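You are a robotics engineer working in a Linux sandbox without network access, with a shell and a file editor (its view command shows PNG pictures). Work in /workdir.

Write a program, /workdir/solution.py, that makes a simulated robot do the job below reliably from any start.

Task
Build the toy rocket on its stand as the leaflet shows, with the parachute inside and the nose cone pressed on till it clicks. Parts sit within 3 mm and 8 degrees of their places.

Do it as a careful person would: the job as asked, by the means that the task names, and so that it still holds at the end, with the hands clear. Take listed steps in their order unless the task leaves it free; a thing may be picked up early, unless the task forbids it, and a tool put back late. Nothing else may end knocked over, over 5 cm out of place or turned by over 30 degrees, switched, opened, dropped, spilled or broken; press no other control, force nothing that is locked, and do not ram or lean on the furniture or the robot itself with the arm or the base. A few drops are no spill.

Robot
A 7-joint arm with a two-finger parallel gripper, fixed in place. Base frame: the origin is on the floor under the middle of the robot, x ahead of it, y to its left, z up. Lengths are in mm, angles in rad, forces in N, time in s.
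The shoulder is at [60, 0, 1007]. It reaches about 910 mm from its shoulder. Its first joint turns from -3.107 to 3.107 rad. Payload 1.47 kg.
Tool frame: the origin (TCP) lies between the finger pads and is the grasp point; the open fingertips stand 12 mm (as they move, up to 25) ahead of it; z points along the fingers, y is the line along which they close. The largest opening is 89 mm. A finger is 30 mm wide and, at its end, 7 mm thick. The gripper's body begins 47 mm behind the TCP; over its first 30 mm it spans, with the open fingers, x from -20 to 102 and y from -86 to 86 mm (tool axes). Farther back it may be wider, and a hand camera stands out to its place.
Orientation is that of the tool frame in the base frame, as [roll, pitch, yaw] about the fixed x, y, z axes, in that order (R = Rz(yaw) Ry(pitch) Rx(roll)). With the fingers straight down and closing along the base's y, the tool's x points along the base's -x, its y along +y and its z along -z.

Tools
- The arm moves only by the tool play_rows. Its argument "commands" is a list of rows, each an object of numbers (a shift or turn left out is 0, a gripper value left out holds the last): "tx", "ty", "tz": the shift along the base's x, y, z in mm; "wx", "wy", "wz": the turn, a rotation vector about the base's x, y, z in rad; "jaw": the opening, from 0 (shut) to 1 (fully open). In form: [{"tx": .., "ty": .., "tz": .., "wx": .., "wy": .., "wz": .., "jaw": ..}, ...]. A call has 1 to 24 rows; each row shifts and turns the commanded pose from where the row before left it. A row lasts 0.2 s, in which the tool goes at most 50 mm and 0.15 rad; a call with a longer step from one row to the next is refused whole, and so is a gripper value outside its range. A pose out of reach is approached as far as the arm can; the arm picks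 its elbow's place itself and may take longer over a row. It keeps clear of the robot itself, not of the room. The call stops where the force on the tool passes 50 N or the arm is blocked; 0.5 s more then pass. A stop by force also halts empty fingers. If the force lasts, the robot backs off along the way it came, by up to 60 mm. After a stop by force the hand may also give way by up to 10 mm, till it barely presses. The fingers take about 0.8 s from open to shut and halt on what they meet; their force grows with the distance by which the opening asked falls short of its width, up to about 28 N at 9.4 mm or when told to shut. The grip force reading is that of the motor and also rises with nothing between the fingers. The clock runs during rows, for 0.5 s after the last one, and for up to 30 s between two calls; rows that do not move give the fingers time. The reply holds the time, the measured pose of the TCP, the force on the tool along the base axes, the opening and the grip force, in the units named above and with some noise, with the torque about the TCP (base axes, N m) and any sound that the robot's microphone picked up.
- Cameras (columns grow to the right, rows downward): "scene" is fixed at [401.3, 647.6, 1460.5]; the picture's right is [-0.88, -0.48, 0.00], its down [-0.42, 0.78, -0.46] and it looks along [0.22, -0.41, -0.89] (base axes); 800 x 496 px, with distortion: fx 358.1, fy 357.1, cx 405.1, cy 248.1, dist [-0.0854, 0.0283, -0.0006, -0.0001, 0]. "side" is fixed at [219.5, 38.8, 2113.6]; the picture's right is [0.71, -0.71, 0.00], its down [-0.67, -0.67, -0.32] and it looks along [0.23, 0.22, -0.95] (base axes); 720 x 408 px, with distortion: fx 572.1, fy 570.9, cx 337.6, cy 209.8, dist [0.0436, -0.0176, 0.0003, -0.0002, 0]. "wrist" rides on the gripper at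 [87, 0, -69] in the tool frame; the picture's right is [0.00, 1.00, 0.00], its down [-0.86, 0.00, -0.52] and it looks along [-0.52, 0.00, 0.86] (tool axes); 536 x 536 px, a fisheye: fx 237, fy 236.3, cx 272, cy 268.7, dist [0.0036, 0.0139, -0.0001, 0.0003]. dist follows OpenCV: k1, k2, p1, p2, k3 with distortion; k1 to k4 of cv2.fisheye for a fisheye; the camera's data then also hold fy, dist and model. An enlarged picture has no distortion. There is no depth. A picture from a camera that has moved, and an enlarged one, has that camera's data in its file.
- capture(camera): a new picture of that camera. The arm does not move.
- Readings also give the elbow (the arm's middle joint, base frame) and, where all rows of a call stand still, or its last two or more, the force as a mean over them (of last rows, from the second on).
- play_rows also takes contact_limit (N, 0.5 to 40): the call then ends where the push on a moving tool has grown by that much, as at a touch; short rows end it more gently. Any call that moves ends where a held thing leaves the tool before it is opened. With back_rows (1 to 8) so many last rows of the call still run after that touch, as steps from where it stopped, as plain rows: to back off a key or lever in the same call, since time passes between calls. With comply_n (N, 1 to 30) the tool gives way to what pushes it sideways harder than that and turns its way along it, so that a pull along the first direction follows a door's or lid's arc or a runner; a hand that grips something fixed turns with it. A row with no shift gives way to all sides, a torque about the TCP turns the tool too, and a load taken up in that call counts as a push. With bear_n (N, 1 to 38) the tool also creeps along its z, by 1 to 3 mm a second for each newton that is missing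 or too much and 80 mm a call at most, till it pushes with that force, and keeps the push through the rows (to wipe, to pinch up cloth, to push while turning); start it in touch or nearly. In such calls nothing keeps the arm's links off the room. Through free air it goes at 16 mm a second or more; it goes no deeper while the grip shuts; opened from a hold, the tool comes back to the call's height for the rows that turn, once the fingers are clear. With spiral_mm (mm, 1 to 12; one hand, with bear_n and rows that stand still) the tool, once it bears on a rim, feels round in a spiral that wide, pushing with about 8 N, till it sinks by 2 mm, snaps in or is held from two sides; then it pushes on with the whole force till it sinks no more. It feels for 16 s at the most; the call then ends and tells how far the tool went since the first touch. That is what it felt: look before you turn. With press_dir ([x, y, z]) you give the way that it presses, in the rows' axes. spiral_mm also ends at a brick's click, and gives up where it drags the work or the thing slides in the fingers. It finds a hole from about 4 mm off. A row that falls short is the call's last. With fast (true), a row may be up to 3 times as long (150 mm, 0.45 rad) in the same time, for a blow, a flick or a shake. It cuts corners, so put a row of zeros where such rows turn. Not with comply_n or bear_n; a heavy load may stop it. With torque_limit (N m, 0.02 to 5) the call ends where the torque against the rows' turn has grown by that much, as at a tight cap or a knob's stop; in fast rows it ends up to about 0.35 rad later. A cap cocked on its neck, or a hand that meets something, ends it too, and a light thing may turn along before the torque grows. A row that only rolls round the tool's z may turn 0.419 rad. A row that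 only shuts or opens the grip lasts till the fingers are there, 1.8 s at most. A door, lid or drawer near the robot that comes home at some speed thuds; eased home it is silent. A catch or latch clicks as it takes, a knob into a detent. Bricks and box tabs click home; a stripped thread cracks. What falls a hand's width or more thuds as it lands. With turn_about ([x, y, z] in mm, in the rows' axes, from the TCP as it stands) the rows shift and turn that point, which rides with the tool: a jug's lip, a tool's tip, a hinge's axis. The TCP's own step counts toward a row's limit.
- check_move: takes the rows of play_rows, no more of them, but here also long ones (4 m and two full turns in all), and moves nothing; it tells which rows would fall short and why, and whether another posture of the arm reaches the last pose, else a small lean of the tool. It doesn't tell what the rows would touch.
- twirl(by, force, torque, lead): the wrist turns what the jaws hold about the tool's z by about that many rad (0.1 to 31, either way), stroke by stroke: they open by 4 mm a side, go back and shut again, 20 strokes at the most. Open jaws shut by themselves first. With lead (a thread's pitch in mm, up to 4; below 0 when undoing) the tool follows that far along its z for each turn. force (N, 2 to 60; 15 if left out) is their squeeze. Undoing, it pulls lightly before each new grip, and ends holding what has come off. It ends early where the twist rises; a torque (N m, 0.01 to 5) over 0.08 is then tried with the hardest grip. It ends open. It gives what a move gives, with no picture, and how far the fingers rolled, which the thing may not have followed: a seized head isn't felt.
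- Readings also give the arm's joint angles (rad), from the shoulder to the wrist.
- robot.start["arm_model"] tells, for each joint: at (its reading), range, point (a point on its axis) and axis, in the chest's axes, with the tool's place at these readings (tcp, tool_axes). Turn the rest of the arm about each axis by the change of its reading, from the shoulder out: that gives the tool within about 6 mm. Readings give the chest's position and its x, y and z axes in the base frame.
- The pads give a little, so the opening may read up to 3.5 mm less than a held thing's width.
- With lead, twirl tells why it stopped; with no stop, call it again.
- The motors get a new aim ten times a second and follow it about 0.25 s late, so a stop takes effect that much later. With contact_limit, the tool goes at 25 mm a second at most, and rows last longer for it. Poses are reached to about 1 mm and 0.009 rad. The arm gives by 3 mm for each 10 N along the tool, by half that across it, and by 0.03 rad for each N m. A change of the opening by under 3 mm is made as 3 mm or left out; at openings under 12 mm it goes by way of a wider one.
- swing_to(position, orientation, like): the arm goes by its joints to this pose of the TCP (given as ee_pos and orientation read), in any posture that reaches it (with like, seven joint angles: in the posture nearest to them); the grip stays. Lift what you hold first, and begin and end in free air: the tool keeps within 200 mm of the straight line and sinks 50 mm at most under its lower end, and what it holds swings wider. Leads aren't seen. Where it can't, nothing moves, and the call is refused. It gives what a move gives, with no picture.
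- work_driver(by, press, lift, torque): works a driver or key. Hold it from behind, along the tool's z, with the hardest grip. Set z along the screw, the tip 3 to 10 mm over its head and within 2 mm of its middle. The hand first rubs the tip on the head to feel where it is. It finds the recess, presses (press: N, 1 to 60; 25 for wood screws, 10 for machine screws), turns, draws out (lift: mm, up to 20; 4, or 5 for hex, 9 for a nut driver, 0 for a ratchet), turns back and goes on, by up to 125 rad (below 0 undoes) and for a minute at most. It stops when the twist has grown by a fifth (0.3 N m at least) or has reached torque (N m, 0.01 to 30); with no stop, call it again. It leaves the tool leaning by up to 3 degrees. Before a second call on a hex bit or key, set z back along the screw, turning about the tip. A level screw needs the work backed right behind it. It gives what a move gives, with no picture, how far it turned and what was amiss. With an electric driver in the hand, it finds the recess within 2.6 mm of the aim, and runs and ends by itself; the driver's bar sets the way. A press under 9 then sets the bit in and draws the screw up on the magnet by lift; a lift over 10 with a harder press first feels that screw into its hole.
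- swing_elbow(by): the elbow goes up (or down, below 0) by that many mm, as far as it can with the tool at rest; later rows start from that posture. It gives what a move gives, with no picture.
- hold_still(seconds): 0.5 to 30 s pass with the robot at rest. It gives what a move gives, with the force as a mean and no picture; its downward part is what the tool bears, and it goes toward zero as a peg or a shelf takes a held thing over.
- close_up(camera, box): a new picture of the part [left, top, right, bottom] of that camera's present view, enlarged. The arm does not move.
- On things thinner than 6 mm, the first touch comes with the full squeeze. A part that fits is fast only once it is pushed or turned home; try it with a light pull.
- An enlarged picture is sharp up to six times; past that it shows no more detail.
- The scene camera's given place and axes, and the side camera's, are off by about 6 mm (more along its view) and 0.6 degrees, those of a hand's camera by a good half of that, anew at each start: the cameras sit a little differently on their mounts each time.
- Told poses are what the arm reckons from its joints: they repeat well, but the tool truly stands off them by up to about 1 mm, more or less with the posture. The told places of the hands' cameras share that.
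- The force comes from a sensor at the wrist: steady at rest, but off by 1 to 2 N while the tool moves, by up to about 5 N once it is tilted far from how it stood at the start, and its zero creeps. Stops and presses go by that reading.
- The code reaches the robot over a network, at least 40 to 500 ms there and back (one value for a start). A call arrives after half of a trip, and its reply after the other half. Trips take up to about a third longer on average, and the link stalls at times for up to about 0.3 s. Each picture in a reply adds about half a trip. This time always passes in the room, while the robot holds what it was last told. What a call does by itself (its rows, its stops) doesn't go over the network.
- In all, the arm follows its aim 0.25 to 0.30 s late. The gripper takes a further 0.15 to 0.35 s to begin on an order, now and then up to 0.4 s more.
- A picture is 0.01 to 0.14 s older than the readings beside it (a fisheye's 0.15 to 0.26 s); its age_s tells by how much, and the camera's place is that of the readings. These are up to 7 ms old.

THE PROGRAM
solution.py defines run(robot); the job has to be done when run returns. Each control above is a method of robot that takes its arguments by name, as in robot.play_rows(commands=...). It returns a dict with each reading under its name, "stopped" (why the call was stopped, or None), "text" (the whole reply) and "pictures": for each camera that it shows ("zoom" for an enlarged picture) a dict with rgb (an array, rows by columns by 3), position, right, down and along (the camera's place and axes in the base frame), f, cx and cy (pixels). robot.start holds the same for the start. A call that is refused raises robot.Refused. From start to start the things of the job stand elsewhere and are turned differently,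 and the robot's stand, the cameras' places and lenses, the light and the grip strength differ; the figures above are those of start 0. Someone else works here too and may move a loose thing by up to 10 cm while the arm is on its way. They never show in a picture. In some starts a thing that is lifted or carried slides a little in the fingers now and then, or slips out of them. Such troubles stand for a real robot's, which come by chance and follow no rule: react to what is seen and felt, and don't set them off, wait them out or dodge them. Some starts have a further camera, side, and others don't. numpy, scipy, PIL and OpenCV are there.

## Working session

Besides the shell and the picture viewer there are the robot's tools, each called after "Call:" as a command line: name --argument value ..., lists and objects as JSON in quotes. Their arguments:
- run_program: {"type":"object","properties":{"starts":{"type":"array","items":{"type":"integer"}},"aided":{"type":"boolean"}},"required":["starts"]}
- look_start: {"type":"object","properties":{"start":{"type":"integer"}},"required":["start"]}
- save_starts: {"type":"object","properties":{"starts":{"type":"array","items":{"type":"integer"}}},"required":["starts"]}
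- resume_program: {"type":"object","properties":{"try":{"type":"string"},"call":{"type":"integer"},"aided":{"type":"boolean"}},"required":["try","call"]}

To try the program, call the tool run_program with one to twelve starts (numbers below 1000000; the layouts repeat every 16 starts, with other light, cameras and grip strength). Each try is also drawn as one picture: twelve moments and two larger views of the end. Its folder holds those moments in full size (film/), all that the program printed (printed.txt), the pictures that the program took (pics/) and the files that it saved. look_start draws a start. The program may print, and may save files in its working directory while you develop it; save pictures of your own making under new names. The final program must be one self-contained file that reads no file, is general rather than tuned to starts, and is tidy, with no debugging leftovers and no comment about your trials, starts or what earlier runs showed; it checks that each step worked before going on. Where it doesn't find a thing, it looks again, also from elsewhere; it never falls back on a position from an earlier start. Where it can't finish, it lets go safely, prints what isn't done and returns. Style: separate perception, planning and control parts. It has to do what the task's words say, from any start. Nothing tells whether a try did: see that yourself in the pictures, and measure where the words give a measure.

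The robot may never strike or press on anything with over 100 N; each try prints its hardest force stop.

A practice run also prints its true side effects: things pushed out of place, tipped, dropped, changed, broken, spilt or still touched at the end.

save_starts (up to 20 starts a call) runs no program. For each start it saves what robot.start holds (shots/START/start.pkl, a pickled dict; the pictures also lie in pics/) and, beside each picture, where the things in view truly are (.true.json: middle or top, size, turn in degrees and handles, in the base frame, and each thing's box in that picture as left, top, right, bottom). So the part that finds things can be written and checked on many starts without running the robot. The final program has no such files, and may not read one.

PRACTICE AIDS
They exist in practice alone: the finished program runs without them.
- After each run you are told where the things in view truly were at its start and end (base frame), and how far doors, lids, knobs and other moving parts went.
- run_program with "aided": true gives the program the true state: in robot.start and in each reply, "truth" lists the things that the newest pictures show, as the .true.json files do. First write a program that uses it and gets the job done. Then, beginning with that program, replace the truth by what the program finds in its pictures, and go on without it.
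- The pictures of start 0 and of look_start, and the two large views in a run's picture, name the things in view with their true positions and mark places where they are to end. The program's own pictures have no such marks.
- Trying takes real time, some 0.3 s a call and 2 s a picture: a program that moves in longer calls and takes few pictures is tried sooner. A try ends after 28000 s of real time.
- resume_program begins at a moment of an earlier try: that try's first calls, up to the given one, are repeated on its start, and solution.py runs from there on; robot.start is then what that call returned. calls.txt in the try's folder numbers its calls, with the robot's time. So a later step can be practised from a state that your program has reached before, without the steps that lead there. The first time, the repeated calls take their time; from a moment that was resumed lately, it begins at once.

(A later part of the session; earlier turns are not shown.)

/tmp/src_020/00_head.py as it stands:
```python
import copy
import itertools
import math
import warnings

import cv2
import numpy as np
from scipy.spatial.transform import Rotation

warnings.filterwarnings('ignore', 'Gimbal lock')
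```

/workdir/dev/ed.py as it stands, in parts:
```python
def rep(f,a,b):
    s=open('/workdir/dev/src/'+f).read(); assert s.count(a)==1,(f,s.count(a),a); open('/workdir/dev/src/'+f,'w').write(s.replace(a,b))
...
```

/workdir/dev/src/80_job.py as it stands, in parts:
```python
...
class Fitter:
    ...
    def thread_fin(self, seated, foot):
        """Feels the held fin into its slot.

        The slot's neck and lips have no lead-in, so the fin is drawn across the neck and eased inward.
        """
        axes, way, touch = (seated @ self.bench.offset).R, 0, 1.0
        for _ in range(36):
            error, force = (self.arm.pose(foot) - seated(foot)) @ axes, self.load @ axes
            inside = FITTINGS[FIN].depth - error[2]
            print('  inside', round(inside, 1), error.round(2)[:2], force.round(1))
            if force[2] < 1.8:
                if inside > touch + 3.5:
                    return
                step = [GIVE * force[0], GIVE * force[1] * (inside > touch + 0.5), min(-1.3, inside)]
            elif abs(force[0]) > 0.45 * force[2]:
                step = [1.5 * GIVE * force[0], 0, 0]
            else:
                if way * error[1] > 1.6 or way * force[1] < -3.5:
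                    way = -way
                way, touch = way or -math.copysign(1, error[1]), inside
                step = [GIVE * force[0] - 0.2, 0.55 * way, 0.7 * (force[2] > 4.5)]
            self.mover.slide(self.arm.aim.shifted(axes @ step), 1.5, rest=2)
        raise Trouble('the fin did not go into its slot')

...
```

View /workdir/view/m.png

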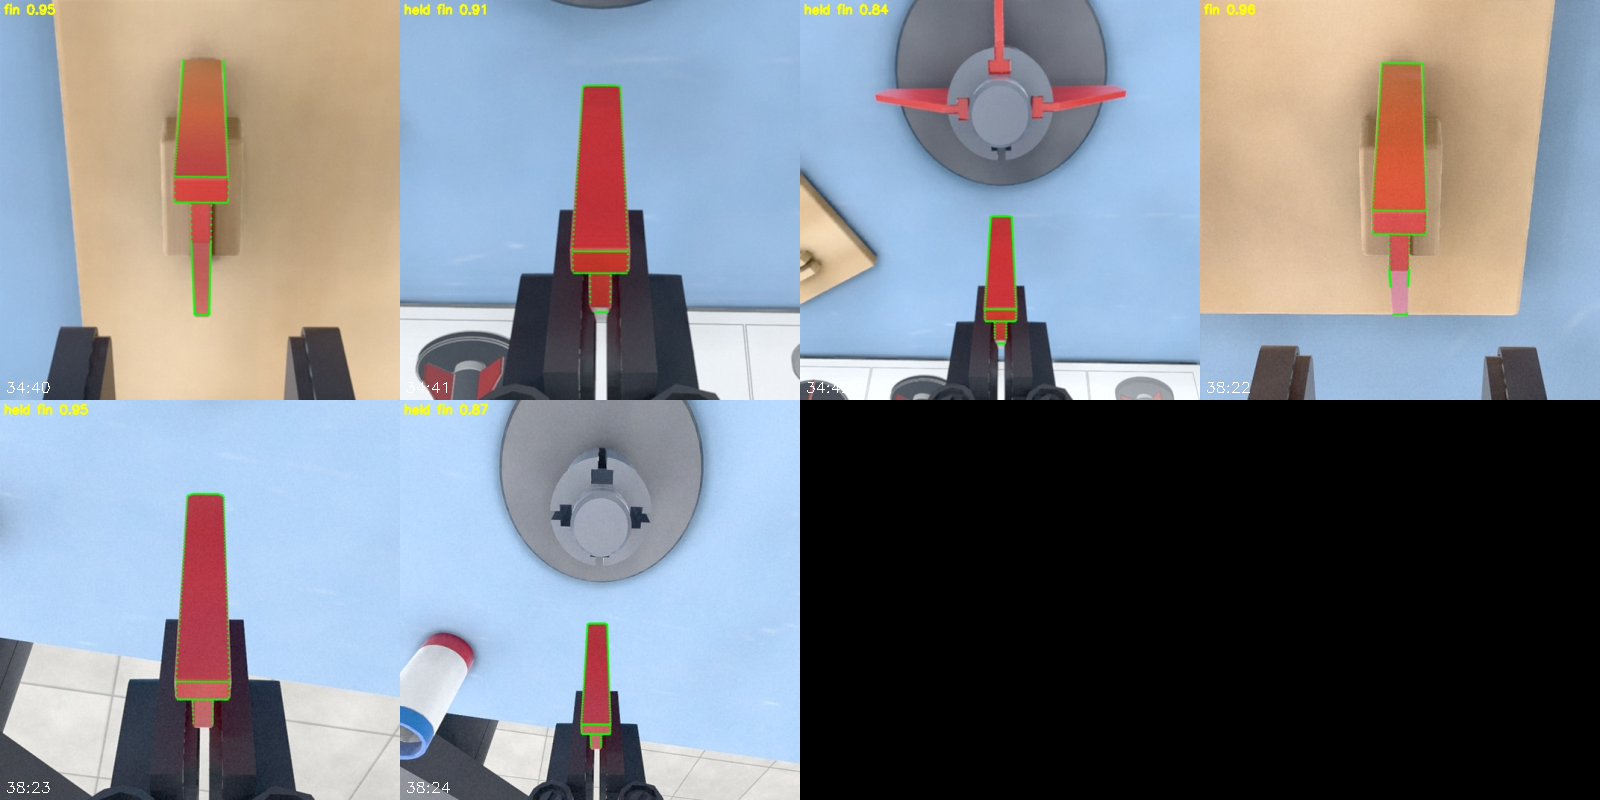

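```bash
cd /workdir/dev && awk '/held o041/{p=1} p' ../runs/025_start34/trace.txt | grep -v '^#' | head -44 | sed 's/PRINT *//; s/  */ /g; s/inside//' | cut -c1-120 | paste -sd'|' | cut -c1-2600; echo; awk '/held o023/{p=1} p' ../runs/025_start38/trace.txt | grep -v '^#' | head -38 | sed 's/PRINT *//; s/  */ /g; s/inside//' | cut -c1-120| paste -sd'|' | cut -c1-2600; grep -n "^FIN\b\|^FIN =\|^TAIL =" -A16 src/20_parts.py | cut -c1-170 | head -60
```

```text
 held o041 fin share 0.91 slid [-1.76, 0.02, 2.8] turn [0.0, 0.03, 0.0]| held o042 fin share 0.84 slid [-0.12, -0.04, 0.06] turn [-0.0, -0.001, -0.001]| fit o043 tail section share 0.94 at [442.5, 302.7, 766.8] yaw 44.7 axis [0.0, -0.0, 1.0] moved [0.1, -0.6, 0.8]| -3.0 [0.11 0.13] [0. 0. 0.]| 0.1 [0.47 0.06] [-1. -0.2 -0.5]| 1.2 [0.4 0.13] [-1.1 -0.1 -0.4]| 1.9 [ 0.4 -0.01] [-1. 0. -0.2]| 2.0 [ 0.48 -0.05] [0.2 0.2 2.4]| 2.1 [0.55 0.31] [ 0.5 -0.4 2.5]| 2.1 [0.55 0.45] [ 0.7 -0.3 2.4]| 2.3 [0.55 0.73] [ 0.6 -0.6 2.4]| 2.3 [0.62 1.09] [ 0.6 -0.6 2.5]| 2.3 [0.55 1.32] [ 0.8 -1.4 2.4]| 2.3 [0.55 1.47] [ 0.7 -1.3 2.5]| 2.1 [0.47 2.24] [ 0.8 -1.4 2.4]| 2.1 [0.47 2.38] [ 0.6 -1.3 2.5]| 2.0 [0.25 2.31] [ 2. -0.8 1.9]| 1.9 [0.26 2.31] [ 1. -0.9 2.1]| 2.0 [0.33 2.38] [ 1. -0.8 2.2]| 2.1 [0.33 2.18] [ 0.6 -0.1 2.6]| 2.1 [0.4 2.11] [ 0.6 -0.2 2.6]| 2.1 [0.48 1.54] [1.2 0.3 2.5]| 2.1 [0.41 1.47] [ 0.8 -0. 2.6]| 2.1 [0.41 1.41] [ 0.8 -0.1 2.6]| 2.1 [0.56 1.1 ] [0.5 0.7 2.8]| 2.1 [0.45 0.96] [1.7 1. 2.5]| 2.1 [0.47 0.71] [0.6 1. 2.8]| 2.2 [0.58 0.61] [0.7 0.9 2.8]| 2.2 [ 0.46 -0.27] [1.6 1.6 2.7]| 2.2 [ 0.47 -0.31] [0.6 1.1 2.8]| 2.2 [ 0.54 -0.38] [0.7 1.1 2.7]| 3.4 [ 0.21 -1.56] [1.9 1. 1.1]| 4.0 [ 0.35 -1.84] [1.2 1.1 2. ]| 4.0 [ 0.35 -1.84] [1.2 1.2 1.9]| 4.0 [ 0.42 -1.91] [0.9 1.2 1.5]| 5.8 [ 0.83 -1.83] [0.4 1.7 0.7]|press 1.08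 [0.3 3.7 1.7]|press -1.82 [0.1 3.9 1.6]|press -2.1 [-0.5 1.6 3.8]|press -2.27 [-1.2 1.1 6. ]|fin left -2.27 planned 0.0|>> secure fin| height o044 fin -0.1 share 1.00|>> push_home fin

 held o023 fin share 0.95 slid [-1.62, 0.06, 2.05] turn [-0.0, 0.025, 0.001]| held o024 fin share 0.87 slid [-0.04, -0.01, 0.1] turn [0.001, -0.0, -0.0]| fit o025 tail section share 0.94 at [535.1, 244.9, 766.4] yaw 55.5 axis [0.0, -0.001, 1.0] moved [0.3, -0.2, 0.4]| -2.5 [-0.08 0.13] [0. 0. 0.]| -0.7 [-0.44 0.13] [-0. 0. 0.1]| 0.8 [-0.47 0.35] [ 0.2 -0. 0.6]| 1.2 [0.06 0.45] [ 1.1 -0.3 2.6]| 1.2 [ 0.29 -0.15] [1. 0.8 2.7]| 1.1 [ 0.21 -0.54] [2. 1.2 3.4]| 1.1 [ 0.21 -0.6 ] [1.2 0.6 3. ]| 1.3 [ 0.41 -1.43] [0.9 0.8 2.9]| 1.3 [ 0.41 -1.43] [1. 0.8 2.8]| 1.3 [ 0.39 -1.51] [2. 1.5 3.3]| 1.3 [ 0.53 -1.7 ] [0.8 2.2 2.7]| 1.3 [ 0.5 -1.62] [0.9 1.5 3.1]| 1.3 [ 0.5 -1.62] [1. 1.5 3.1]| 1.4 [ 0.5 -1.4] [1.5 0.3 3.5]| 1.4 [ 0.47 -1.22] [ 1.6 -0.1 3.7]| 1.4 [ 0.47 -1.22] [ 1.7 -0.1 3.8]| 1.4 [ 0.47 -1.03] [ 2.1 -1.2 4.1]| 1.4 [ 0.66 -1. ] [ 0.3 -0.3 3. ]| 1.5 [ 0.4 -0.59] [ 1.8 -1.1 3.9]| 1.4 [ 0.45 -0.55] [ 0.2 -0.4 3. ]| 1.6 [ 0.62 -0.2 ] [ 0.4 -1. 3.2]| 1.7 [ 0.47 -0.02] [ 0.4 -0.9 3.2]| 1.5 [0.66 0.43] [ 0.4 -1. 3.1]| 3.1 [1.4 2.41] [ 0.7 -1. 1.6]| 3.5 [1.06 2.6 ] [ 0. -0.7 0.5]| 4.0 [1.09 2.08] [ 0.7 -1.3 1.8]| 5.0 [1.29 2.31] [ 0.3 -0.7 0.9]| 5.9 [1.46 2.06] [ 0.4 -0.4 0.8]| 8.1 [1.24 2.08] [ 0.3 -0.5 0.5]|press 0.91 [-3.1 -0.8 1.5]|press -0.99 [-1. 0.1 0.8]|press -1.24 [-2.6 -1. 3.9]|press -1.15 [-4.8 -2.3 7.7]|fin left -1.15 planned 0.0|>> secure fin
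```

```bash
cd /workdir/dev && python3 - <<'EOF'
from ed import *
rep('80_job.py','for _ in range(36):','for _ in range(48):')
EOF
cat src/00_head.py src/10_geometry.py src/20_parts.py
```

```text
import copy
import itertools
import math
import warnings

import cv2
import numpy as np
from scipy.optimize import least_squares
from scipy.spatial.transform import Rotation

warnings.filterwarnings('ignore', 'Gimbal lock')

# ======================================================================================
# Geometry
# ======================================================================================

UP = np.array([0.0, 0.0, 1.0])
DOWNWARD = np.diag([1.0, -1.0, -1.0])


def first(entry):
    return entry[0]


def unit(v):
    v = np.asarray(v, float)
    return v / np.maximum(np.linalg.norm(v, axis=-1, keepdims=True), 1e-12)


def turn(vector):
    """Rotation matrix of a rotation vector."""
    return Rotation.from_rotvec(np.asarray(vector, float)).as_matrix()


def turn_vector(matrix):
    return Rotation.from_matrix(matrix).as_rotvec()


def heading(angle):
    return np.array([math.cos(angle), math.sin(angle), 0.0])


def bearing(v):
    return math.atan2(v[1], v[0])


def wrap(angle, period=2 * math.pi):
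    return (angle + period / 2) % period - period / 2


def angle_between(a, b):
    return math.acos(float(np.clip(unit(a) @ unit(b), -1, 1)))


def align(a, b):
    """The smallest rotation that takes direction a to direction b."""
    return turn(unit(np.cross(a, b)) * angle_between(a, b))


class Pose:
    """A rigid transform. `a @ b` chains two of them, `a(points)` maps points."""

    def __init__(self, R=None, p=(0, 0, 0)):
        self.R = np.eye(3) if R is None else np.asarray(R, float)
        self.p = np.array(p, float)

    @staticmethod
    def upright(x, y, z, yaw=0.0):
        return Pose(turn(UP * yaw), (x, y, z))

    def __matmul__(self, other):
        R = self.R @ other.R
        return Pose(1.5 * R - 0.5 * R @ R.T @ R, self(other.p))       # keeps rounding errors from growing

    def __call__(self, points):
        return np.asarray(points, float) @ self.R.T + self.p

    def inv(self):
        return Pose(self.R.T, -self.R.T @ self.p)

    def shifted(self, step):
        return Pose(self.R, self.p + step)

    def turned(self, rotation, about=None):
        about = self.p if about is None else about
        return Pose(rotation @ self.R, about + rotation @ (self.p - about))

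    def between(self, other, share):
        rotation = turn(share * turn_vector(other.R @ self.R.T))
        return Pose(rotation @ self.R, self.p + share * (other.p - self.p))

    @property
    def yaw(self):
        return bearing(self.R[:, 0])

    @property
    def axis(self):
        return self.R[:, 2]


class Shape:
    """A part as a camera sees it: sharp edges, a turned outline, and faces that hide things."""

    def __init__(self, roughness=0.0):
        self.roughness = roughness      # how far (mm) the true edges may stray from the drawn ones
        self.points = np.zeros((0, 3))
        self.tangents = np.zeros((0, 3))
        self.profile = np.zeros((0, 4))
        self.faces = np.zeros((0, 3, 3))

    def _add(self, points, tangents):
        self.points = np.vstack([self.points, points])
        self.tangents = np.vstack([self.tangents, tangents])
        return self

    def line(self, a, b, step=1.0):
        a, b = np.array(a, float), np.array(b, float)
        count = max(2, int(round(np.linalg.norm(b - a) / step)))
        share = (np.arange(count)[:, None] + 0.5) / count
        return self._add(a + share * (b - a), np.tile(unit(b - a), (count, 1)))

    def chain(self, corners, step=1.0, closed=False):
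        corners = list(corners) + ([corners[0]] if closed else [])
        for a, b in zip(corners, corners[1:]):
            self.line(a, b, step)
        return self

    def ring(self, radius, z, count=72, start=0.0, span=2 * math.pi):
        a = start + span * (np.arange(count) + 0.5) / count
        c, s = np.cos(a), np.sin(a)
        return self._add(np.c_[radius * c, radius * s, z + 0 * a], np.c_[-s, c, 0 * a])

    def flank(self, profile, step=1.5):
        """A turned surface (radius, height; rising) whose outline depends on the view."""
        profile = np.array(profile, float)
        normals = unit(np.diff(profile, axis=0)[:, ::-1] * [1, -1])
        for a, b, normal in zip(profile, profile[1:], normals):
            count = max(1, int(round(np.linalg.norm(b - a) / step)))
            share = (np.arange(count)[:, None] + 0.5) / count
            self.profile = np.vstack([self.profile, np.c_[a + share * (b - a), np.tile(normal, (count, 1))]])
        for corner, below, above in zip(profile[1:], normals, normals[1:]):
            fan = unit(np.linspace(below, above, 14)[1:-1])
            self.profile = np.vstack([self.profile, np.c_[np.tile(corner, (len(fan), 1)), fan]])
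        return self

    def _loft(self, low, high):
        low, high = np.array(low, float), np.array(high, float)
        after_low, after_high = np.roll(low, -1, 0), np.roll(high, -1, 0)
        self.faces = np.concatenate([self.faces, np.stack([low, after_low, high], 1),
                                     np.stack([high, after_low, after_high], 1)])

    def turned_solid(self, profile, sides=20):
        a = np.arange(sides) * 2 * math.pi / sides
        rings = [np.c_[r * np.cos(a), r * np.sin(a), z + 0 * a] for r, z in profile]
        for low, high in zip(rings, rings[1:]):
            self._loft(low, high)
        return self

    def prism(self, low, high):
        """A convex solid between two polygons."""
        self._loft(low, high)
        for cap in (low, high):
            fan = [[cap[0], b, c] for b, c in zip(cap[1:], cap[2:])]
            self.faces = np.concatenate([self.faces, np.array(fan, float)])
        return self

    def box(self, x, y, z):
        base = [(x[0], y[0]), (x[1], y[0]), (x[1], y[1]), (x[0], y[1])]
        return self.prism([(*c, z[0]) for c in base], [(*c, z[1]) for c in base])

    def outline(self, eye):
        """Points and tangents of all edges, hidden ones included, for an eye in the part's frame."""
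        points, tangents = [self.points], [self.tangents]
        r, z, nr, nz = self.profile.T
        cosine = (r - nz * (eye[2] - z) / np.maximum(nr, 1e-6)) / max(math.hypot(eye[0], eye[1]), 1e-6)
        ok = np.abs(cosine) < 0.97
        for side in (-1, 1):
            a = bearing(eye) + side * np.arccos(cosine[ok])
            p = np.c_[r[ok] * np.cos(a), r[ok] * np.sin(a), z[ok]]
            normal = np.c_[nr[ok] * np.cos(a), nr[ok] * np.sin(a), nz[ok]]
            points.append(p)
            tangents.append(unit(np.cross(normal, p - eye)))
        return np.vstack(points), np.vstack(tangents)


def hidden(eye, points, faces, slack=0.4):
    """Which points lie behind one of the triangles, seen from the eye."""
    if not len(faces) or not len(points):
        return np.zeros(len(points), bool)
    a, b, c = (faces - eye).transpose(1, 0, 2)
    ab, bc, ca = np.cross(a, b), np.cross(b, c), np.cross(c, a)
    volume = np.einsum('ij,ij->i', ab, c)
    keep = np.abs(volume) > 1e-6
    rays = (points - eye).astype(np.float32)
    u, v, w = (rays @ (m[keep] / volume[keep, None]).T.astype(np.float32) for m in (ab, bc, ca))
    beyond = 1 + slack / np.linalg.norm(rays, axis=1, keepdims=True)
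    return ((u >= 0) & (v >= 0) & (w >= 0) & (u + v + w > beyond)).any(1)


# ======================================================================================
# The kit and the hand, measured in mm
# ======================================================================================

TABLE = 740.0                       # height of the table's top
QUARTER = math.pi / 2


class Solid:
    """A box, or the cylinder along z that just fits into it, for collision tests."""

    def __init__(self, x, y, z, turned=False, pose=None):
        self.spans = np.array([x, y, z], float)
        self.turned = turned
        self.pose = pose or Pose()
        self.skins = {}

    @staticmethod
    def cylinder(radius, low, high):
        return Solid((-radius, radius), (-radius, radius), (low, high), turned=True)

    def at(self, pose):
        other = copy.copy(self)
        other.pose = pose @ self.pose
        return other

    def distance(self, points):
        half = (self.spans[:, 1] - self.spans[:, 0]) / 2
        q = np.abs((points - self.pose.p) @ self.pose.R - self.spans.mean(1))
        if self.turned:
            q, half = np.stack([np.hypot(q[..., 0], q[..., 1]), q[..., 2]], -1), half[1:]
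        q = q - half
        return np.linalg.norm(np.maximum(q, 0), axis=-1) + np.minimum(q.max(-1), 0)

    def skin(self, step):
        """Points on the surface, about `step` apart."""
        if step not in self.skins:
            ticks = [np.linspace(a, b, max(2, math.ceil((b - a) / step) + 1)) for a, b in self.spans]
            if self.turned:
                size = self.spans[0, 1]
                around = np.linspace(0, 2 * math.pi, max(12, math.ceil(2 * math.pi * size / step)), endpoint=False)
                points = [size * heading(a) + UP * z for a in around for z in ticks[2]] + [UP * z for z in self.spans[2]]
            else:
                grid = np.stack(np.meshgrid(*ticks), -1).reshape(-1, 3)
                points = grid[((grid == self.spans[:, 0]) | (grid == self.spans[:, 1])).any(1)]
            self.skins[step] = np.array(points)
        return self.pose(self.skins[step])


class Part:
    """A kind of thing: its looks, its bulk, and the ways in which it can rest on the table."""

    def __init__(self, name, shape, solids, colour, period=0.0, lying=()):
        """`lying` gives, for each way to lie, the direction that points up and the centre's height."""
        self.name, self.shape, self.solids, self.colour = name, shape, solids, colour
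        self.period = period        # the turn about its z that leaves it as it was; 0 if round
        self.skin = np.vstack([solid.skin(9.0) for solid in solids])
        self.centre = (self.skin.min(0) + self.skin.max(0)) / 2
        self.height = self.skin[:, 2].max()
        self.corners = np.unique(shape.faces.reshape(-1, 3), axis=0)
        self.rests = [Pose(None, -self.centre * [1, 1, 0])]
        self.rests += [Pose(align(up, UP), UP * height - align(up, UP) @ self.centre) for up, height in lying]

    def distance(self, points):
        return np.min([solid.distance(points) for solid in self.solids], axis=0)

    def levelled(self, pose):
        """The pose, set squarely on the table if it is nearly so."""
        up, centre = pose.R[2], pose(self.centre)
        for rest in self.rests:
            spin = 0 if self.period > QUARTER else bearing(up) - bearing(rest.R[2])
            level, sink = turn(UP * spin) @ rest.R[2], centre[2] - TABLE - rest(self.centre)[2]
            if angle_between(up, level) < 0.1 and abs(sink) < 4:
                return pose.turned(align(pose.R @ level, UP), centre).shifted(-UP * sink)
        return pose


def make_stand():
    def square(half, z):
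        return [(half, half, z), (-half, half, z), (-half, -half, z), (half, -half, z)]
    foot, neck, tip = square(4, 26), square(4, 51.7), square(2.33, 56)
    shape = Shape().ring(60, 12, 100).ring(58, 14, 100).ring(60, 3.7, 60).ring(17, 25.2, 50).ring(16.4, 26, 50)
    for corners in (foot, neck, tip):
        shape.chain(corners, 0.7, closed=True)
    for corners in zip(foot, neck, tip):
        shape.chain(corners)
    shape.prism(foot, neck).prism(neck, tip)
    shape.turned_solid([(0, 0), (60, 0), (60, 12), (58, 14), (17, 14), (17, 25.2), (16.4, 26), (0, 26)])
    solids = [Solid.cylinder(60, 0, 14), Solid.cylinder(17, 14, 26), Solid.cylinder(5, 26, 56)]
    return Part('stand', shape, solids, 'dark', QUARTER)


def make_tail():
    shape, rim, gap = Shape(), 20.93, math.asin(1.75 / 21)
    mouth = [(rim, -1.75), (16.92, -1.75), (16.92, -4.25), (12.05, -4.25),
             (12.05, 4.25), (16.92, 4.25), (16.92, 1.75), (rim, 1.75)]
    for k in range(4):
        slot = Pose.upright(0, 0, 0, k * QUARTER)
        shape.chain(slot([(x, y, 56) for x, y in mouth]), 0.8)
        shape.chain(slot([(rim, -1.75, 56), (rim, -1.75, 4), (rim, 1.75, 4), (rim, 1.75, 56)]), 2.0)
        shape.ring(21, 56, 18, k * QUARTER + gap, QUARTER - 2 * gap)
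    shape.ring(21, 0.5, 60).ring(11.5, 71, 36).ring(10, 73, 48)
    shape.flank([(21, 0), (21, 56)], 2.0).flank([(11.5, 56), (11.5, 71)])
    shape.turned_solid([(0, 0), (20.9, 0), (20.9, 56), (11.4, 56), (11.4, 71), (9.9, 73), (0, 73)], 24)
    solids = [Solid.cylinder(21, 0, 56), Solid.cylinder(11.5, 56, 73)]
    return Part('tail section', shape, solids, 'dark', QUARTER, [((1, 0, 0), 21)])


def make_fin():
    """The origin is under the free face of the bar that runs in the slot; x points to the fin's tip."""
    bar, half, plate, top = 4.12, 3.82, 1.46, 51.2
    outline = [(bar, top), (10.45, top), (47.5, 19.65), (47.5, 0), (bar, 0)]
    shape = Shape(0.05)
    for s in (-1, 1):
        shape.chain([(x, s * plate, z) for x, z in outline])
        shape.chain([(bar, s * plate, top), (bar, s * half, top), (0, s * half, top), (0, s * half, 2.6),
                     (1.2, s * 2.8, 0)])
        shape.line((bar, s * half, top), (bar, s * half, 2.6))
    for x, y, z in ((0, half, top), (1.2, 2.8, 0), (47.5, plate, 19.65), (47.5, plate, 0), (bar, half, top)):
        shape.line((x, -y, z), (x, y, z), 0.25)
    shape.prism(*[[(x, y, z) for x, z in outline] for y in (0.03 - plate, plate - 0.03)])
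    shape.box((0.03, bar - 0.03), (0.03 - half, half - 0.03), (2.6, top))
    solids = [Solid((0, 11), (-4, 4), (0, top)), Solid((11, 30), (-2, 2), (0, 44)), Solid((30, 47.5), (-2, 2), (0, 29))]
    return Part('fin', shape, solids, 'red', 2 * math.pi, [((-0.054, side, 0), 2.75) for side in (-1, 1)])


def make_tube():
    shape = Shape().ring(21, 0.5, 60).ring(21, 18.3, 60).ring(21, 83.5, 60).ring(21, 94.6, 80)
    shape.ring(17.8, 94.4, 80).ring(17.8, 83.4, 50).flank([(21, 0.5), (21, 94.6)], 2.0)
    shape.turned_solid([(0, 0), (20.9, 0), (20.9, 94.6), (17.9, 94.4), (17.9, 18), (0, 18)], 24)
    return Part('body tube', shape, [Solid.cylinder(21, 0, 95)], 'white', 0, [((1, 0, 0), 21)])


def make_parachute():
    shape = Shape(0.5).ring(15.3, 2, 40).ring(14.8, 61.8, 60).ring(16, 28.5, 40).ring(15.7, 33.5, 40)
    shape.flank([(15.55, 2), (15.55, 60)], 2.0)
    shape.turned_solid([(0, 2), (15.2, 2), (15.2, 60), (14.5, 61.8), (0, 61.8)])
    return Part('parachute', shape, [Solid.cylinder(16, 0, 62)], 'orange', 0, [((1, 0, 0), 16)])


def make_nose():
    plug = [(16, 0), (17.5, 1.9), (17.5, 12)]
    ogive = [(21, 12), (21, 28), (19.6, 41), (16.2, 53.3), (10.4, 65.3), (2.7, 74)]
    shape = Shape(0.1).ring(16, 0, 60).ring(21, 12, 72).ring(2.7, 74, 12).flank(plug, 1.0).flank(ogive, 1.0)
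    shape.turned_solid([(0, 0)] + [(r - 0.1, z) for r, z in plug + ogive] + [(0, 74)])
    solids = [Solid.cylinder(17.5, 0, 12), Solid.cylinder(21, 12, 42), Solid.cylinder(17, 42, 60),
              Solid.cylinder(9, 60, 74)]
    return Part('nose cone', shape, solids, 'red', 0, [((1, 0, -0.15), 19.3)])


FIN_PLACES = [Pose(None, (x - 21.75, y, 12)) for x in (-42, 42) for y in (-32, 32)]


def make_holder():
    shape = Shape().chain([(-85, -60, 12), (85, -60, 12), (85, 60, 12), (-85, 60, 12)], 3.0, closed=True)
    solids = [Solid((-85, 85), (-60, 60), (0, 12))]
    for place in FIN_PLACES:
        x, y, _ = place.p
        solids.append(Solid((x + 12, x + 40), (y - 9, y + 9), (12, 24)))
        for side in (-1, 1):
            shape.box((x + 12, x + 40), (y + side * 1.8, y + side * 9), (12, 24))
    return Part('fin holder', shape, solids, 'wood', math.pi)


def make_leaflet():
    """The origin is the middle of the board's foot; x points from the reader to the back."""
    lean = Pose(turn([0, 0.42, 0]))
    corners = lean([(0, -210, 310), (0, -210, 0), (0, 210, 0), (0, 210, 310)])
    solids = [Solid((0, 12), (-210, 210), (0, 312), pose=lean), Solid((0, 195), (-210, 210), (0, 10)),
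              Solid((40, 150), (-210, 210), (10, 90))]
    return Part('leaflet', Shape().chain(corners, 6.0), solids, 'white', math.pi)


STAND, TAIL, FIN, TUBE = make_stand(), make_tail(), make_fin(), make_tube()
PARACHUTE, NOSE, HOLDER, LEAFLET = make_parachute(), make_nose(), make_holder(), make_leaflet()

FULL_OPENING = 88.8
CAMERA_MOUNT = Pose(Rotation.from_euler('zy', [QUARTER, -0.5438]).as_matrix(), (86.7, 0, -70))


def finger_setback(width):
    """The fingers swing on links, so their tips draw back as they open."""
    return 55 - math.sqrt(55 ** 2 - (width / 2 - 9.16) ** 2)


def fingertip(width):
    return 23.2 - finger_setback(width)


def hand_shape(width):
    """The fingers' outline and the faces of the hand that block the camera's view (tool frame)."""
    shape, back = Shape(), finger_setback(width)
    for side in (-1, 1):
        finger = Pose(np.diag([1, side, 1]), (0, side * width / 2, -back))
        for a, b in (((16.25, 2.2, 21.16), (16.25, 6.6, 21.16)), ((16.25, 6.88, 18), (16.25, 6.88, 7)),
                     ((8.26, 13.83, 10), (8.26, 13.83, -12)), ((8.26, 9, 12.15), (8.26, 13.3, 12.15)),
                     ((12, -0.06, 22.35), (-12, -0.06, 22.35)), ((-14.2, -0.06, 20), (-14.2, -0.06, -10))):
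            shape.line(finger(a), finger(b), 0.6)
        for x, y, z in (((-14.1, 14.1), (0.05, 1.6), (-13, 22.2)), ((-16.1, 16.1), (1.6, 6.8), (-15, 21.1)),
                        ((-8.2, 8.2), (6.8, 13.7), (-15, 12)), ((-16, 16), (1.6, 26), (-50, -15))):
            shape.box(x, side * (width / 2 + np.array(y)), np.array(z) - back)
    return shape.box((-20, 22), (-52, 52), (-90, -46))


def hand_solids(width):
    """The fingers, and the rest of the hand with the wrist (tool frame)."""
    tip, half = fingertip(width), width / 2
    fingers, rest = [], []
    for side in (-1, 1):
        def span(a, b):
            return sorted((side * a, side * b))
        fingers.append(Solid((-16.3, 16.3), span(half, half + 7), (tip - 38, tip)))
        fingers.append(Solid((-9, 9), span(half + 7, half + 14), (tip - 38, tip - 10)))
        rest.append(Solid((-17, 17), span(half + 2, half + 22), (tip - 54, tip - 38)))
        rest.append(Solid((-17, 17), span(min(half + 2, 20), half + 38), (-80, tip - 54)))
    rest += [Solid((-20, 22), (-52, 52), (-80, -47)), Solid((-38, 38), (-52, 52), (-150, -80)),
             Solid((-14, 14), (-14, 14), (-16, 14), pose=CAMERA_MOUNT), Solid((38, 80), (-6, 6), (-125, -80)),
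             Solid((-62, -38), (-20, 20), (-135, -78)), Solid.cylinder(46, -290, -150)]
    return fingers, rest


class Thing:
    """A part at a pose. `slack` is by how much that pose may be off."""

    def __init__(self, part, pose=None, slack=8.0):
        self.part, self.pose, self.slack = part, pose, slack
        self.home = False                   # whether it is known to sit fully in its place on the rocket
        self.base = self.place = None       # what it sits on, and its seated pose in that thing's frame
        self.trail = None                   # where it was last known to be, while its pose is unknown
        self.misses = []                    # the grips on it that have failed

    @property
    def root(self):
        return self.base.root if self.base else self

    @property
    def centre(self):
        return self.pose(self.part.centre)

    @property
    def levelled(self):
        """Its pose, given that what carries it rests on the table."""
        root = self.root
        return root.part.levelled(root.pose) @ root.pose.inv() @ self.pose

    @property
    def floor(self):
        """The height of what it rests on."""
        return max(TABLE, self.pose(self.part.corners)[:, 2].min())

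    @property
    def upright(self):
        return self.pose.axis[2] > 0.9

    @property
    def solids(self):
        return [solid.at(self.pose) for solid in self.part.solids]

    @property
    def faces(self):
        return self.pose(self.part.shape.faces)
```

```bash
cd /workdir/dev && sed -n 1,9p src/40_survey.py; sed -n 42,200p src/40_survey.py; cat src/50_kinematics.py src/70_arm.py
```

```text
# ======================================================================================
# Perception: finding things on the table
# ======================================================================================

def ramp(values, zero, one):
    return np.clip((values - zero) / (one - zero), 0, 1)



def distractions(part, others):
    """The solids of the things that could be taken for the part. It may lie on the holder or the stand."""
    floors = () if part in (HOLDER, STAND) else (HOLDER,) if part is TAIL else (HOLDER, STAND)
    return [solid for other in others if other.part not in floors for solid in other.solids]


class Overview:
    """A whole picture of the hand camera, sorted by colour."""

    def __init__(self, picture, hand):
        self.picture = picture
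        self.colours = picture.colours()
        rows, columns = np.indices(picture.rgb.shape[:2])
        x, y = (columns - picture.centre[0]) / picture.focal[0], (rows - picture.centre[1]) / picture.focal[1]
        self.open = (np.hypot(x, y) < 1.08) & (y < 0.58) & ~silhouette(picture, hand, 3)


class Evidence:
    """What some overviews tell about one kind of part, leaving out what the other things cover."""

    def __init__(self, part, views, others):
        solids = distractions(part, others)
        self.part, self.pictures = part, [view.picture for view in views]
        share = 0.45 if part is TUBE else 0.65
        self.images = [share * view.colours[part.colour] + (1 - share) * (1 - view.colours['table']) for view in views]
        self.masks = [view.open & ~silhouette(view.picture, solids, 1) for view in views]

    def score(self, pose):
        """By how much the part's outline holds more of its colour than the surroundings do (up to 1),
        and how many whole outlines' worth of it are in view."""
        solids = Thing(self.part, pose).solids
        inside, around, seen = [], [], 0.0
        for picture, image, mask in zip(self.pictures, self.images, self.masks):
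            outline = silhouette(picture, solids)
            inside.append(image[outline & mask])
            around.append(image[silhouette(picture, solids, 6) & ~silhouette(picture, solids, 2) & mask])
            seen += len(inside[-1]) / max(outline.sum(), 1)
        inside, around = np.concatenate(inside), np.concatenate(around)
        return float(inside.sum() / (len(inside) + 40) - (around.sum() + 10) / (len(around) + 20)), seen

    def climb(self, pose):
        """The best score and pose near the given one."""
        best = self.score(pose)[0], pose
        for step in (8, 4):
            trials = [best[1].shifted(step * heading(k * QUARTER)) for k in range(4)]
            best = max([best] + [(self.score(trial)[0], trial) for trial in trials], key=first)
        return best

    def candidates(self, table, step=5.0):
        """Poses on the table where level cuts through the part hold its colour, and the rims around don't."""
        part = self.part
        grid = plane_grid(np.maximum(table.corners.min(0), -950), np.minimum(table.corners.max(0), 1050), step)
        allowed = table.depth(grid) > max(8, 0.5 * np.ptp(part.skin[:, :2], axis=0).min() - 10)
        half = step * math.ceil((np.linalg.norm((part.skin - part.centre), axis=1).max() + 20) / step)
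        patch = plane_grid((-half, -half), (half, half), step)
        for rest in part.rests:
            if rest.axis[2] < 0.9:
                levels, span = [rest(part.centre)[2]], 2 * math.pi
            else:
                levels = [6] if part in (STAND, HOLDER, LEAFLET) else part.height * np.array([0.1, 0.4, 0.7])
                span = part.period if part.period > QUARTER else 0.1
            poses = [Pose.upright(0, 0, TABLE, yaw) @ rest for yaw in np.arange(0, span, 0.13 if half > 100 else 0.26)]
            scores = np.zeros((len(poses), *allowed.shape), np.float32)
            for level in levels:
                cut = blend_views(self.pictures, self.images, self.masks, grid + UP * level)
                for score, pose in zip(scores, poses):
                    distance = part.distance(pose.inv()(patch + UP * level))
                    inside, around = distance < 0, (distance > 3) & (distance < 17)
                    score += cv2.filter2D(cut, -1, inside / inside.sum() - around / around.sum()) * allowed
            for _ in range(3):
                k, row, column = np.unravel_index(np.argmax(scores), scores.shape)
                yield poses[k].shifted(grid[row, column] * [1, 1, 0])
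                scores[:, np.linalg.norm(grid - grid[row, column], axis=-1) < 45] = 0

    def search(self, table):
        """Likely poses of the part with their scores, the best first."""
        rough = sorted(self.candidates(table), key=lambda pose: -self.score(pose)[0])
        return sorted(map(self.climb, rough[:4]), key=lambda entry: -entry[0])


def find_leaflet(views, table):
    """The leaflet's pose, and the share of its outline that lies on edges."""
    sightings = [Sighting(LEAFLET.shape, view.picture) for view in views]
    guesses = []
    for pose in Evidence(LEAFLET, views, []).candidates(table, 10.0):
        centre = pose(LEAFLET.centre)
        facing = 0 if pose.R[:, 0] @ (centre - SHOULDER) > 0 else math.pi
        guesses += [pose.turned(turn(UP * (facing + angle)), centre) for angle in np.arange(-4, 5) * 0.035]
    guesses = best_matches(sightings, guesses, 60, np.eye(3)[:2])[:3]
    return max((fit_pose(sightings, guess, guess, [10, 10, 0.5, 0.001, 0.001, 0.03], (5, 4, 3, 2)) for guess in guesses),
               key=lambda fit: fit[1])


def blend_views(pictures, images, masks, points):
    """The mean of the images at a grid of points, over the pictures that show them."""
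    total, count = 0.03, 0.1
    for picture, image, mask in zip(pictures, images, masks):
        pixels = picture.project(points).astype(np.float32)
        total = total + cv2.remap((image * mask).astype(np.float32), pixels, None, cv2.INTER_LINEAR)
        count = count + cv2.remap(mask.astype(np.float32), pixels, None, cv2.INTER_LINEAR)
    return total / count


def plane_grid(low, high, step):
    x, y = np.meshgrid(np.arange(low[0], high[0] + 1, step), np.arange(low[1], high[1] + 1, step))
    return np.stack([x, y, np.full(x.shape, TABLE)], -1)


class TableTop:
    """The outline of the blue table."""

    def __init__(self, views):
        grid = plane_grid((-700, -1300), (1400, 1300), 10)
        blue = blend_views(*zip(*[(view.picture, view.colours['table'], view.open) for view in views]), grid)
        blue = cv2.morphologyEx((blue > 0.6).astype(np.uint8), cv2.MORPH_OPEN, np.ones((3, 3)))
        count, labels, stats, _ = cv2.connectedComponentsWithStats(blue)
        self.corners = None
        if count > 1 and stats[1:, cv2.CC_STAT_AREA].max() > 300:
            points = grid[labels == 1 + np.argmax(stats[1:, cv2.CC_STAT_AREA])]
            self.corners = cv2.convexHull(points[:, :2].astype(np.float32))[:, 0].astype(float)

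    def depth(self, points):
        """How far inside the outline the points are."""
        sides = unit(np.roll(self.corners, -1, 0) - self.corners)
        inward = np.c_[-sides[:, 1], sides[:, 0]]
        return (np.asarray(points)[..., :2] @ inward.T - (self.corners * inward).sum(1)).min(-1)


# ======================================================================================
# Planning: reach, clearance and routes
# ======================================================================================

SHOULDER = np.array([60.0, 0.0, 1007.0])


def azimuth(point):
    return bearing(point - SHOULDER)


def radius(point):
    return math.hypot(*(point - SHOULDER)[:2])


def stance_of(pose, near_twist=0.0):
    """A tool pose as (x, y, z, lean about the outward line, lean about the sideways line, twist).

    The angles count from the line that runs out from the shoulder, so the twist goes with the
    last joint, and a straight line between two stances never winds the wrist past its end.
    """
    local = turn(-UP * azimuth(pose.p)) @ pose.R
    lean = align(-UP, local[:, 2])
    twist = bearing((lean.T @ local)[:, 0])
    return np.r_[pose.p, turn_vector(lean)[:2], near_twist + wrap(twist - near_twist)]


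def pose_of(stance):
    point = np.asarray(stance[:3], float)
    return Pose(turn(UP * azimuth(point)) @ turn([stance[3], stance[4], 0]) @ turn(UP * stance[5]) @ DOWNWARD, point)


class Kinematics:
    """The arm's joints, from the model that the robot gives."""

    def __init__(self, start):
        model = start['arm_model']
        chest = np.array(start['chest position'], float)
        self.rest, self.limits = np.array(model['at']), np.array(model['range']) + [0.04, -0.04]
        self.points, self.axes = np.array(model['point']) + chest, unit(model['axis'])
        self.tool = Pose(Rotation.from_matrix(np.array(model['tool_axes']).T).as_matrix(), model['tcp'] + chest)

    def forward(self, joints):
        """The tool's pose, and a point and the axis of each joint."""
        turns = turn(self.axes * (joints - self.rest)[:, None])
        R, p, points, axes = np.eye(3), np.zeros(3), [], []
        for rotation, point, axis in zip(turns, self.points, self.axes):
            points.append(R @ point + p)
            axes.append(R @ axis)
            R = R @ rotation
            p = points[-1] - R @ point
        return Pose(R, p) @ self.tool, np.array(points), np.array(axes)

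    def solve(self, pose, joints, rounds=25):
        """Joint angles near the given ones for a pose, and by how much (about mm) they miss it."""
        joints, miss = np.array(joints, float), np.inf
        for _ in range(rounds):
            tool, points, axes = self.forward(joints)
            error = np.r_[pose.p - tool.p, 300 * turn_vector(pose.R @ tool.R.T)]
            miss = np.linalg.norm(error)
            if miss < 0.5:
                break
            jacobian = np.c_[np.cross(axes, tool.p - points), 300 * axes].T
            for _ in range(2):
                step = jacobian.T @ np.linalg.solve(jacobian @ jacobian.T + 150 * np.eye(6), error)
                stuck = ((joints <= self.limits[:, 0]) & (step < 0)) | ((joints >= self.limits[:, 1]) & (step > 0))
                if not stuck.any():
                    break
                jacobian[:, stuck] = 0
            joints = np.clip(joints + step / max(1, np.abs(step).max() / 0.4), *self.limits.T)
        return joints, miss

    def posture(self, pose, spare=6.0):
        """Elbow-up joint angles for a pose, or None if it is not in easy reach."""
        if np.linalg.norm(pose.p - 247 * pose.axis - SHOULDER) > 725:
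            return None
        goal, found = stance_of(pose), []
        seed = np.array([azimuth(pose.p), 0.2, 0, 1.9, 0, math.pi - 2.1, np.clip(-goal[5], -3, 3)])
        home = stance_of(self.forward(seed)[0], goal[5])
        for lag in (0, 0.7):        # the wrist's dead point may be passed by leaning aside last
            joints = seed
            for share in (0.25, 0.5, 0.75, 0.9):
                aside = max(0, share - lag) / (1 - lag)
                joints, _ = self.solve(pose_of(home + np.array([share] * 3 + [aside, share, 1]) * (goal - home)), joints, 3)
            joints, miss = self.solve(pose, joints)
            points = self.forward(joints)[1]
            stretch = np.linalg.norm(points[5] - points[1])
            if miss < 1.0 and (np.abs(joints[[1, 2, 4]]) < [1.45, 1.5, 1.9]).all() and 185 < stretch < 648.9 - spare:
                found.append(joints)
            if abs(joints[2]) < 0.5 and abs(joints[4]) < 1.2:
                break
        return min(found, key=self.awkwardness, default=None)

    def sweep(self, start, goal, speed):
        """The tool's poses, one a row, while the joints go evenly from one posture to another."""
        poses = [self.forward(joints)[0] for joints in np.linspace(start, goal, 13)]
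        pace = max(max(np.linalg.norm(b.p - a.p) / speed, np.linalg.norm(turn_vector(b.R @ a.R.T)) / 0.125)
                   for a, b in zip(poses, poses[1:]))
        return [self.forward(start + share * (goal - start))[0] for share in eased(12 * pace + 1e-3)]

    def awkwardness(self, joints):
        """A cost for postures near the end of the arm's reach or of the last joint's range."""
        points = self.forward(joints)[1]
        stretch = np.linalg.norm(points[5] - points[1])
        return float(1.5 * ramp(stretch, 625, 645) + ramp(stretch, 260, 185) + 1.5 * ramp(abs(joints[6]), 2.7, 3.0)
                     + abs(joints[2]) + ramp(abs(joints[4]), 0.9, 1.9))
# ======================================================================================
# Control: the arm, the jaws and the cameras
# ======================================================================================

OUT_OF_REACH = 'out of reach'


class Trouble(Exception):
    """A step did not work out."""


def eased(length):
    """How much of a way is done after each row, if it takes `length` rows at full speed and begins and ends gently."""
    speeds = [1.0] * math.ceil(length) if length < 0.3 else [0.3, 0.7] + [1.0] * max(0, math.ceil(length - 2)) + [0.7, 0.3]
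    return np.cumsum(speeds) / sum(speeds)


def blend(start, goal, speed):
    """Poses, one a row, from one stance to another."""
    a, b = pose_of(start), pose_of(goal)
    swing = abs(goal[5] - start[5] + azimuth(b.p) - azimuth(a.p)) + 1.3 * np.linalg.norm((goal - start)[3:5])
    return [pose_of(start + share * (goal - start)) for share in eased(max(np.linalg.norm(b.p - a.p) / speed, swing / 0.125))]


class Arm:
    """Moves the tool, and keeps the last readings."""

    def __init__(self, robot):
        self.robot = robot
        self.reading = robot.start
        self.aim = self.pose
        self.heard = ''

    @property
    def pose(self):
        return Pose(Rotation.from_euler('xyz', self.reading['orientation']).as_matrix(), self.reading['ee_pos'])

    @property
    def joints(self):
        return np.array(self.reading['joint angles'], float)

    @property
    def stance(self):
        q = self.joints
        return stance_of(self.aim, q[0] + q[2] - q[6] - azimuth(self.aim.p) if abs(q[6]) > 2 else 0.0)

    @property
    def width(self):
        return float(self.reading['width'])

    @property
    def force(self):
        return np.array(self.reading.get('mean force', self.reading['ft_force']), float)

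    @property
    def clicked(self):
        return 'snap' in self.heard or 'click' in self.heard

    def call(self, control, **arguments):
        try:
            self.reading = getattr(self.robot, control)(**arguments)
        except self.robot.Refused as refusal:
            raise Trouble(f'{control} was refused: {refusal}')
        self.heard += self.reading['text'].lower()
        return self.reading['stopped']

    def play(self, poses, opening=None, rest=1, **options):
        """Runs through the poses, one a row. Returns why it was stopped, or None."""
        rows, last = [], self.aim
        for pose in poses:
            step = np.r_[pose.p - last.p, turn_vector(pose.R @ last.R.T)]
            count = max(1, math.ceil(np.linalg.norm(step[:3]) / 49), math.ceil(np.linalg.norm(step[3:]) / 0.148))
            rows += [dict(zip(('tx', 'ty', 'tz', 'wx', 'wy', 'wz'), (step / count).tolist())) for _ in range(count)]
            last = pose
        if opening is not None:
            rows[0]['jaw'] = min(1.0, opening / FULL_OPENING)
        rows += [{'tx': 0.0}] * rest
        size = math.ceil(len(rows) / math.ceil(len(rows) / 24))
        for k in range(0, len(rows), size):
            stopped = self.call('play_rows', commands=rows[k:k + size], **options)
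            if not stopped and OUT_OF_REACH in self.reading['text']:
                stopped = OUT_OF_REACH
            if stopped:
                self.aim = self.pose
                return stopped
        self.aim = last
        return None

    def slide(self, goal, speed, **options):
        """A short straight move at `speed` mm a row."""
        count = max(1, math.ceil(np.linalg.norm(goal.p - self.aim.p) / speed),
                    math.ceil(np.linalg.norm(turn_vector(goal.R @ self.aim.R.T)) / 0.08))
        return self.play([self.aim.between(goal, (k + 1) / count) for k in range(count)], **options)

    def settle(self, goal, point, tolerance):
        """Nudges the tool till a point of the tool frame stands right over its place at `goal`.

        The joints move in steps that are worth most of a millimetre, so this takes a few tries.
        """
        for attempt in range(4):
            error = goal(point) - self.pose(point)
            if math.hypot(error[0], error[1]) < tolerance * (1 + 0.25 * attempt) and abs(error[2]) < 1.2:
                return
            wobble = UP * 0.5 * (-1) ** attempt
            self.play([self.aim.shifted(0.7 * error * [1, 1, 0.6] + wobble)], rest=2)

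    def set_jaws(self, opening):
        self.call('play_rows', commands=[{'jaw': min(1.0, opening / FULL_OPENING)}])

    def wait(self, seconds=0.5):
        self.call('hold_still', seconds=seconds)

    def swing(self, pose, joints):
        """Goes to a pose by the joints, into the posture given."""
        stopped = self.call('swing_to', position=pose.p.tolist(), like=joints.tolist(),
                            orientation=Rotation.from_matrix(pose.R).as_euler('xyz').tolist())
        self.aim = self.pose if stopped else pose
        return stopped


class Eyes:
    """Takes pictures and gives them their best known pose in the base frame."""

    def __init__(self, robot, arm):
        self.robot, self.arm = robot, arm
        self.lens = robot.start['pictures']['wrist']
        self.mount = CAMERA_MOUNT
        self.calibrated = False
        self.offsets = []

    def _posed(self, data):
        """The hand camera's picture, and the tool's pose when it was taken."""
        tool = Picture(data).pose @ CAMERA_MOUNT.inv()
        self.offsets = self.offsets[-11:] + [self.arm.pose.p - tool.p]
        tool = tool.shifted(np.median(self.offsets, axis=0))
        return Picture(data, tool @ self.mount), tool

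    def whole(self, camera='wrist'):
        data = self.robot.capture(camera=camera)['pictures'][camera]
        return self._posed(data)[0] if camera == 'wrist' else Picture(data)

    def calibrate(self):
        """Measures how the camera sits on the hand, by the open fingers, unless that is done."""
        if self.calibrated:
            return
        finger = np.array([[15, 52, 10], [-15, 44, 10], [-15, 44, -22], [8, 58, -24]])
        pictures = [self.close(self.arm.pose(finger * [1, side, 1]), 12)[0] for side in (-1, 1)]
        mount, share = fit_mount(pictures, self.arm.width)
        if share > 0.6:
            self.mount, self.calibrated = mount, share > 0.8

    def close(self, points, margin):
        """An enlarged picture of these points (base frame) and of `margin` mm around them."""
        view = Picture(self.lens, self.arm.pose @ self.mount)
        pixels = view.project(points)
        pixels = pixels[view.shows(pixels)]
        if not len(pixels):
            raise Trouble('the place is out of the hand camera\'s view')
        pad = margin * view.scale(np.mean(points, axis=0))
        middle = (pixels.min(0) + pixels.max(0)) / 2
        half = max((pixels.max(0) - pixels.min(0)).max() / 2 + pad, 45)
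        box = np.clip(np.r_[middle - half, middle + half], 0, view.rgb.shape[0] - 1)
        return self._posed(self.robot.close_up(camera='wrist', box=box.round().tolist())['pictures']['zoom'])
```

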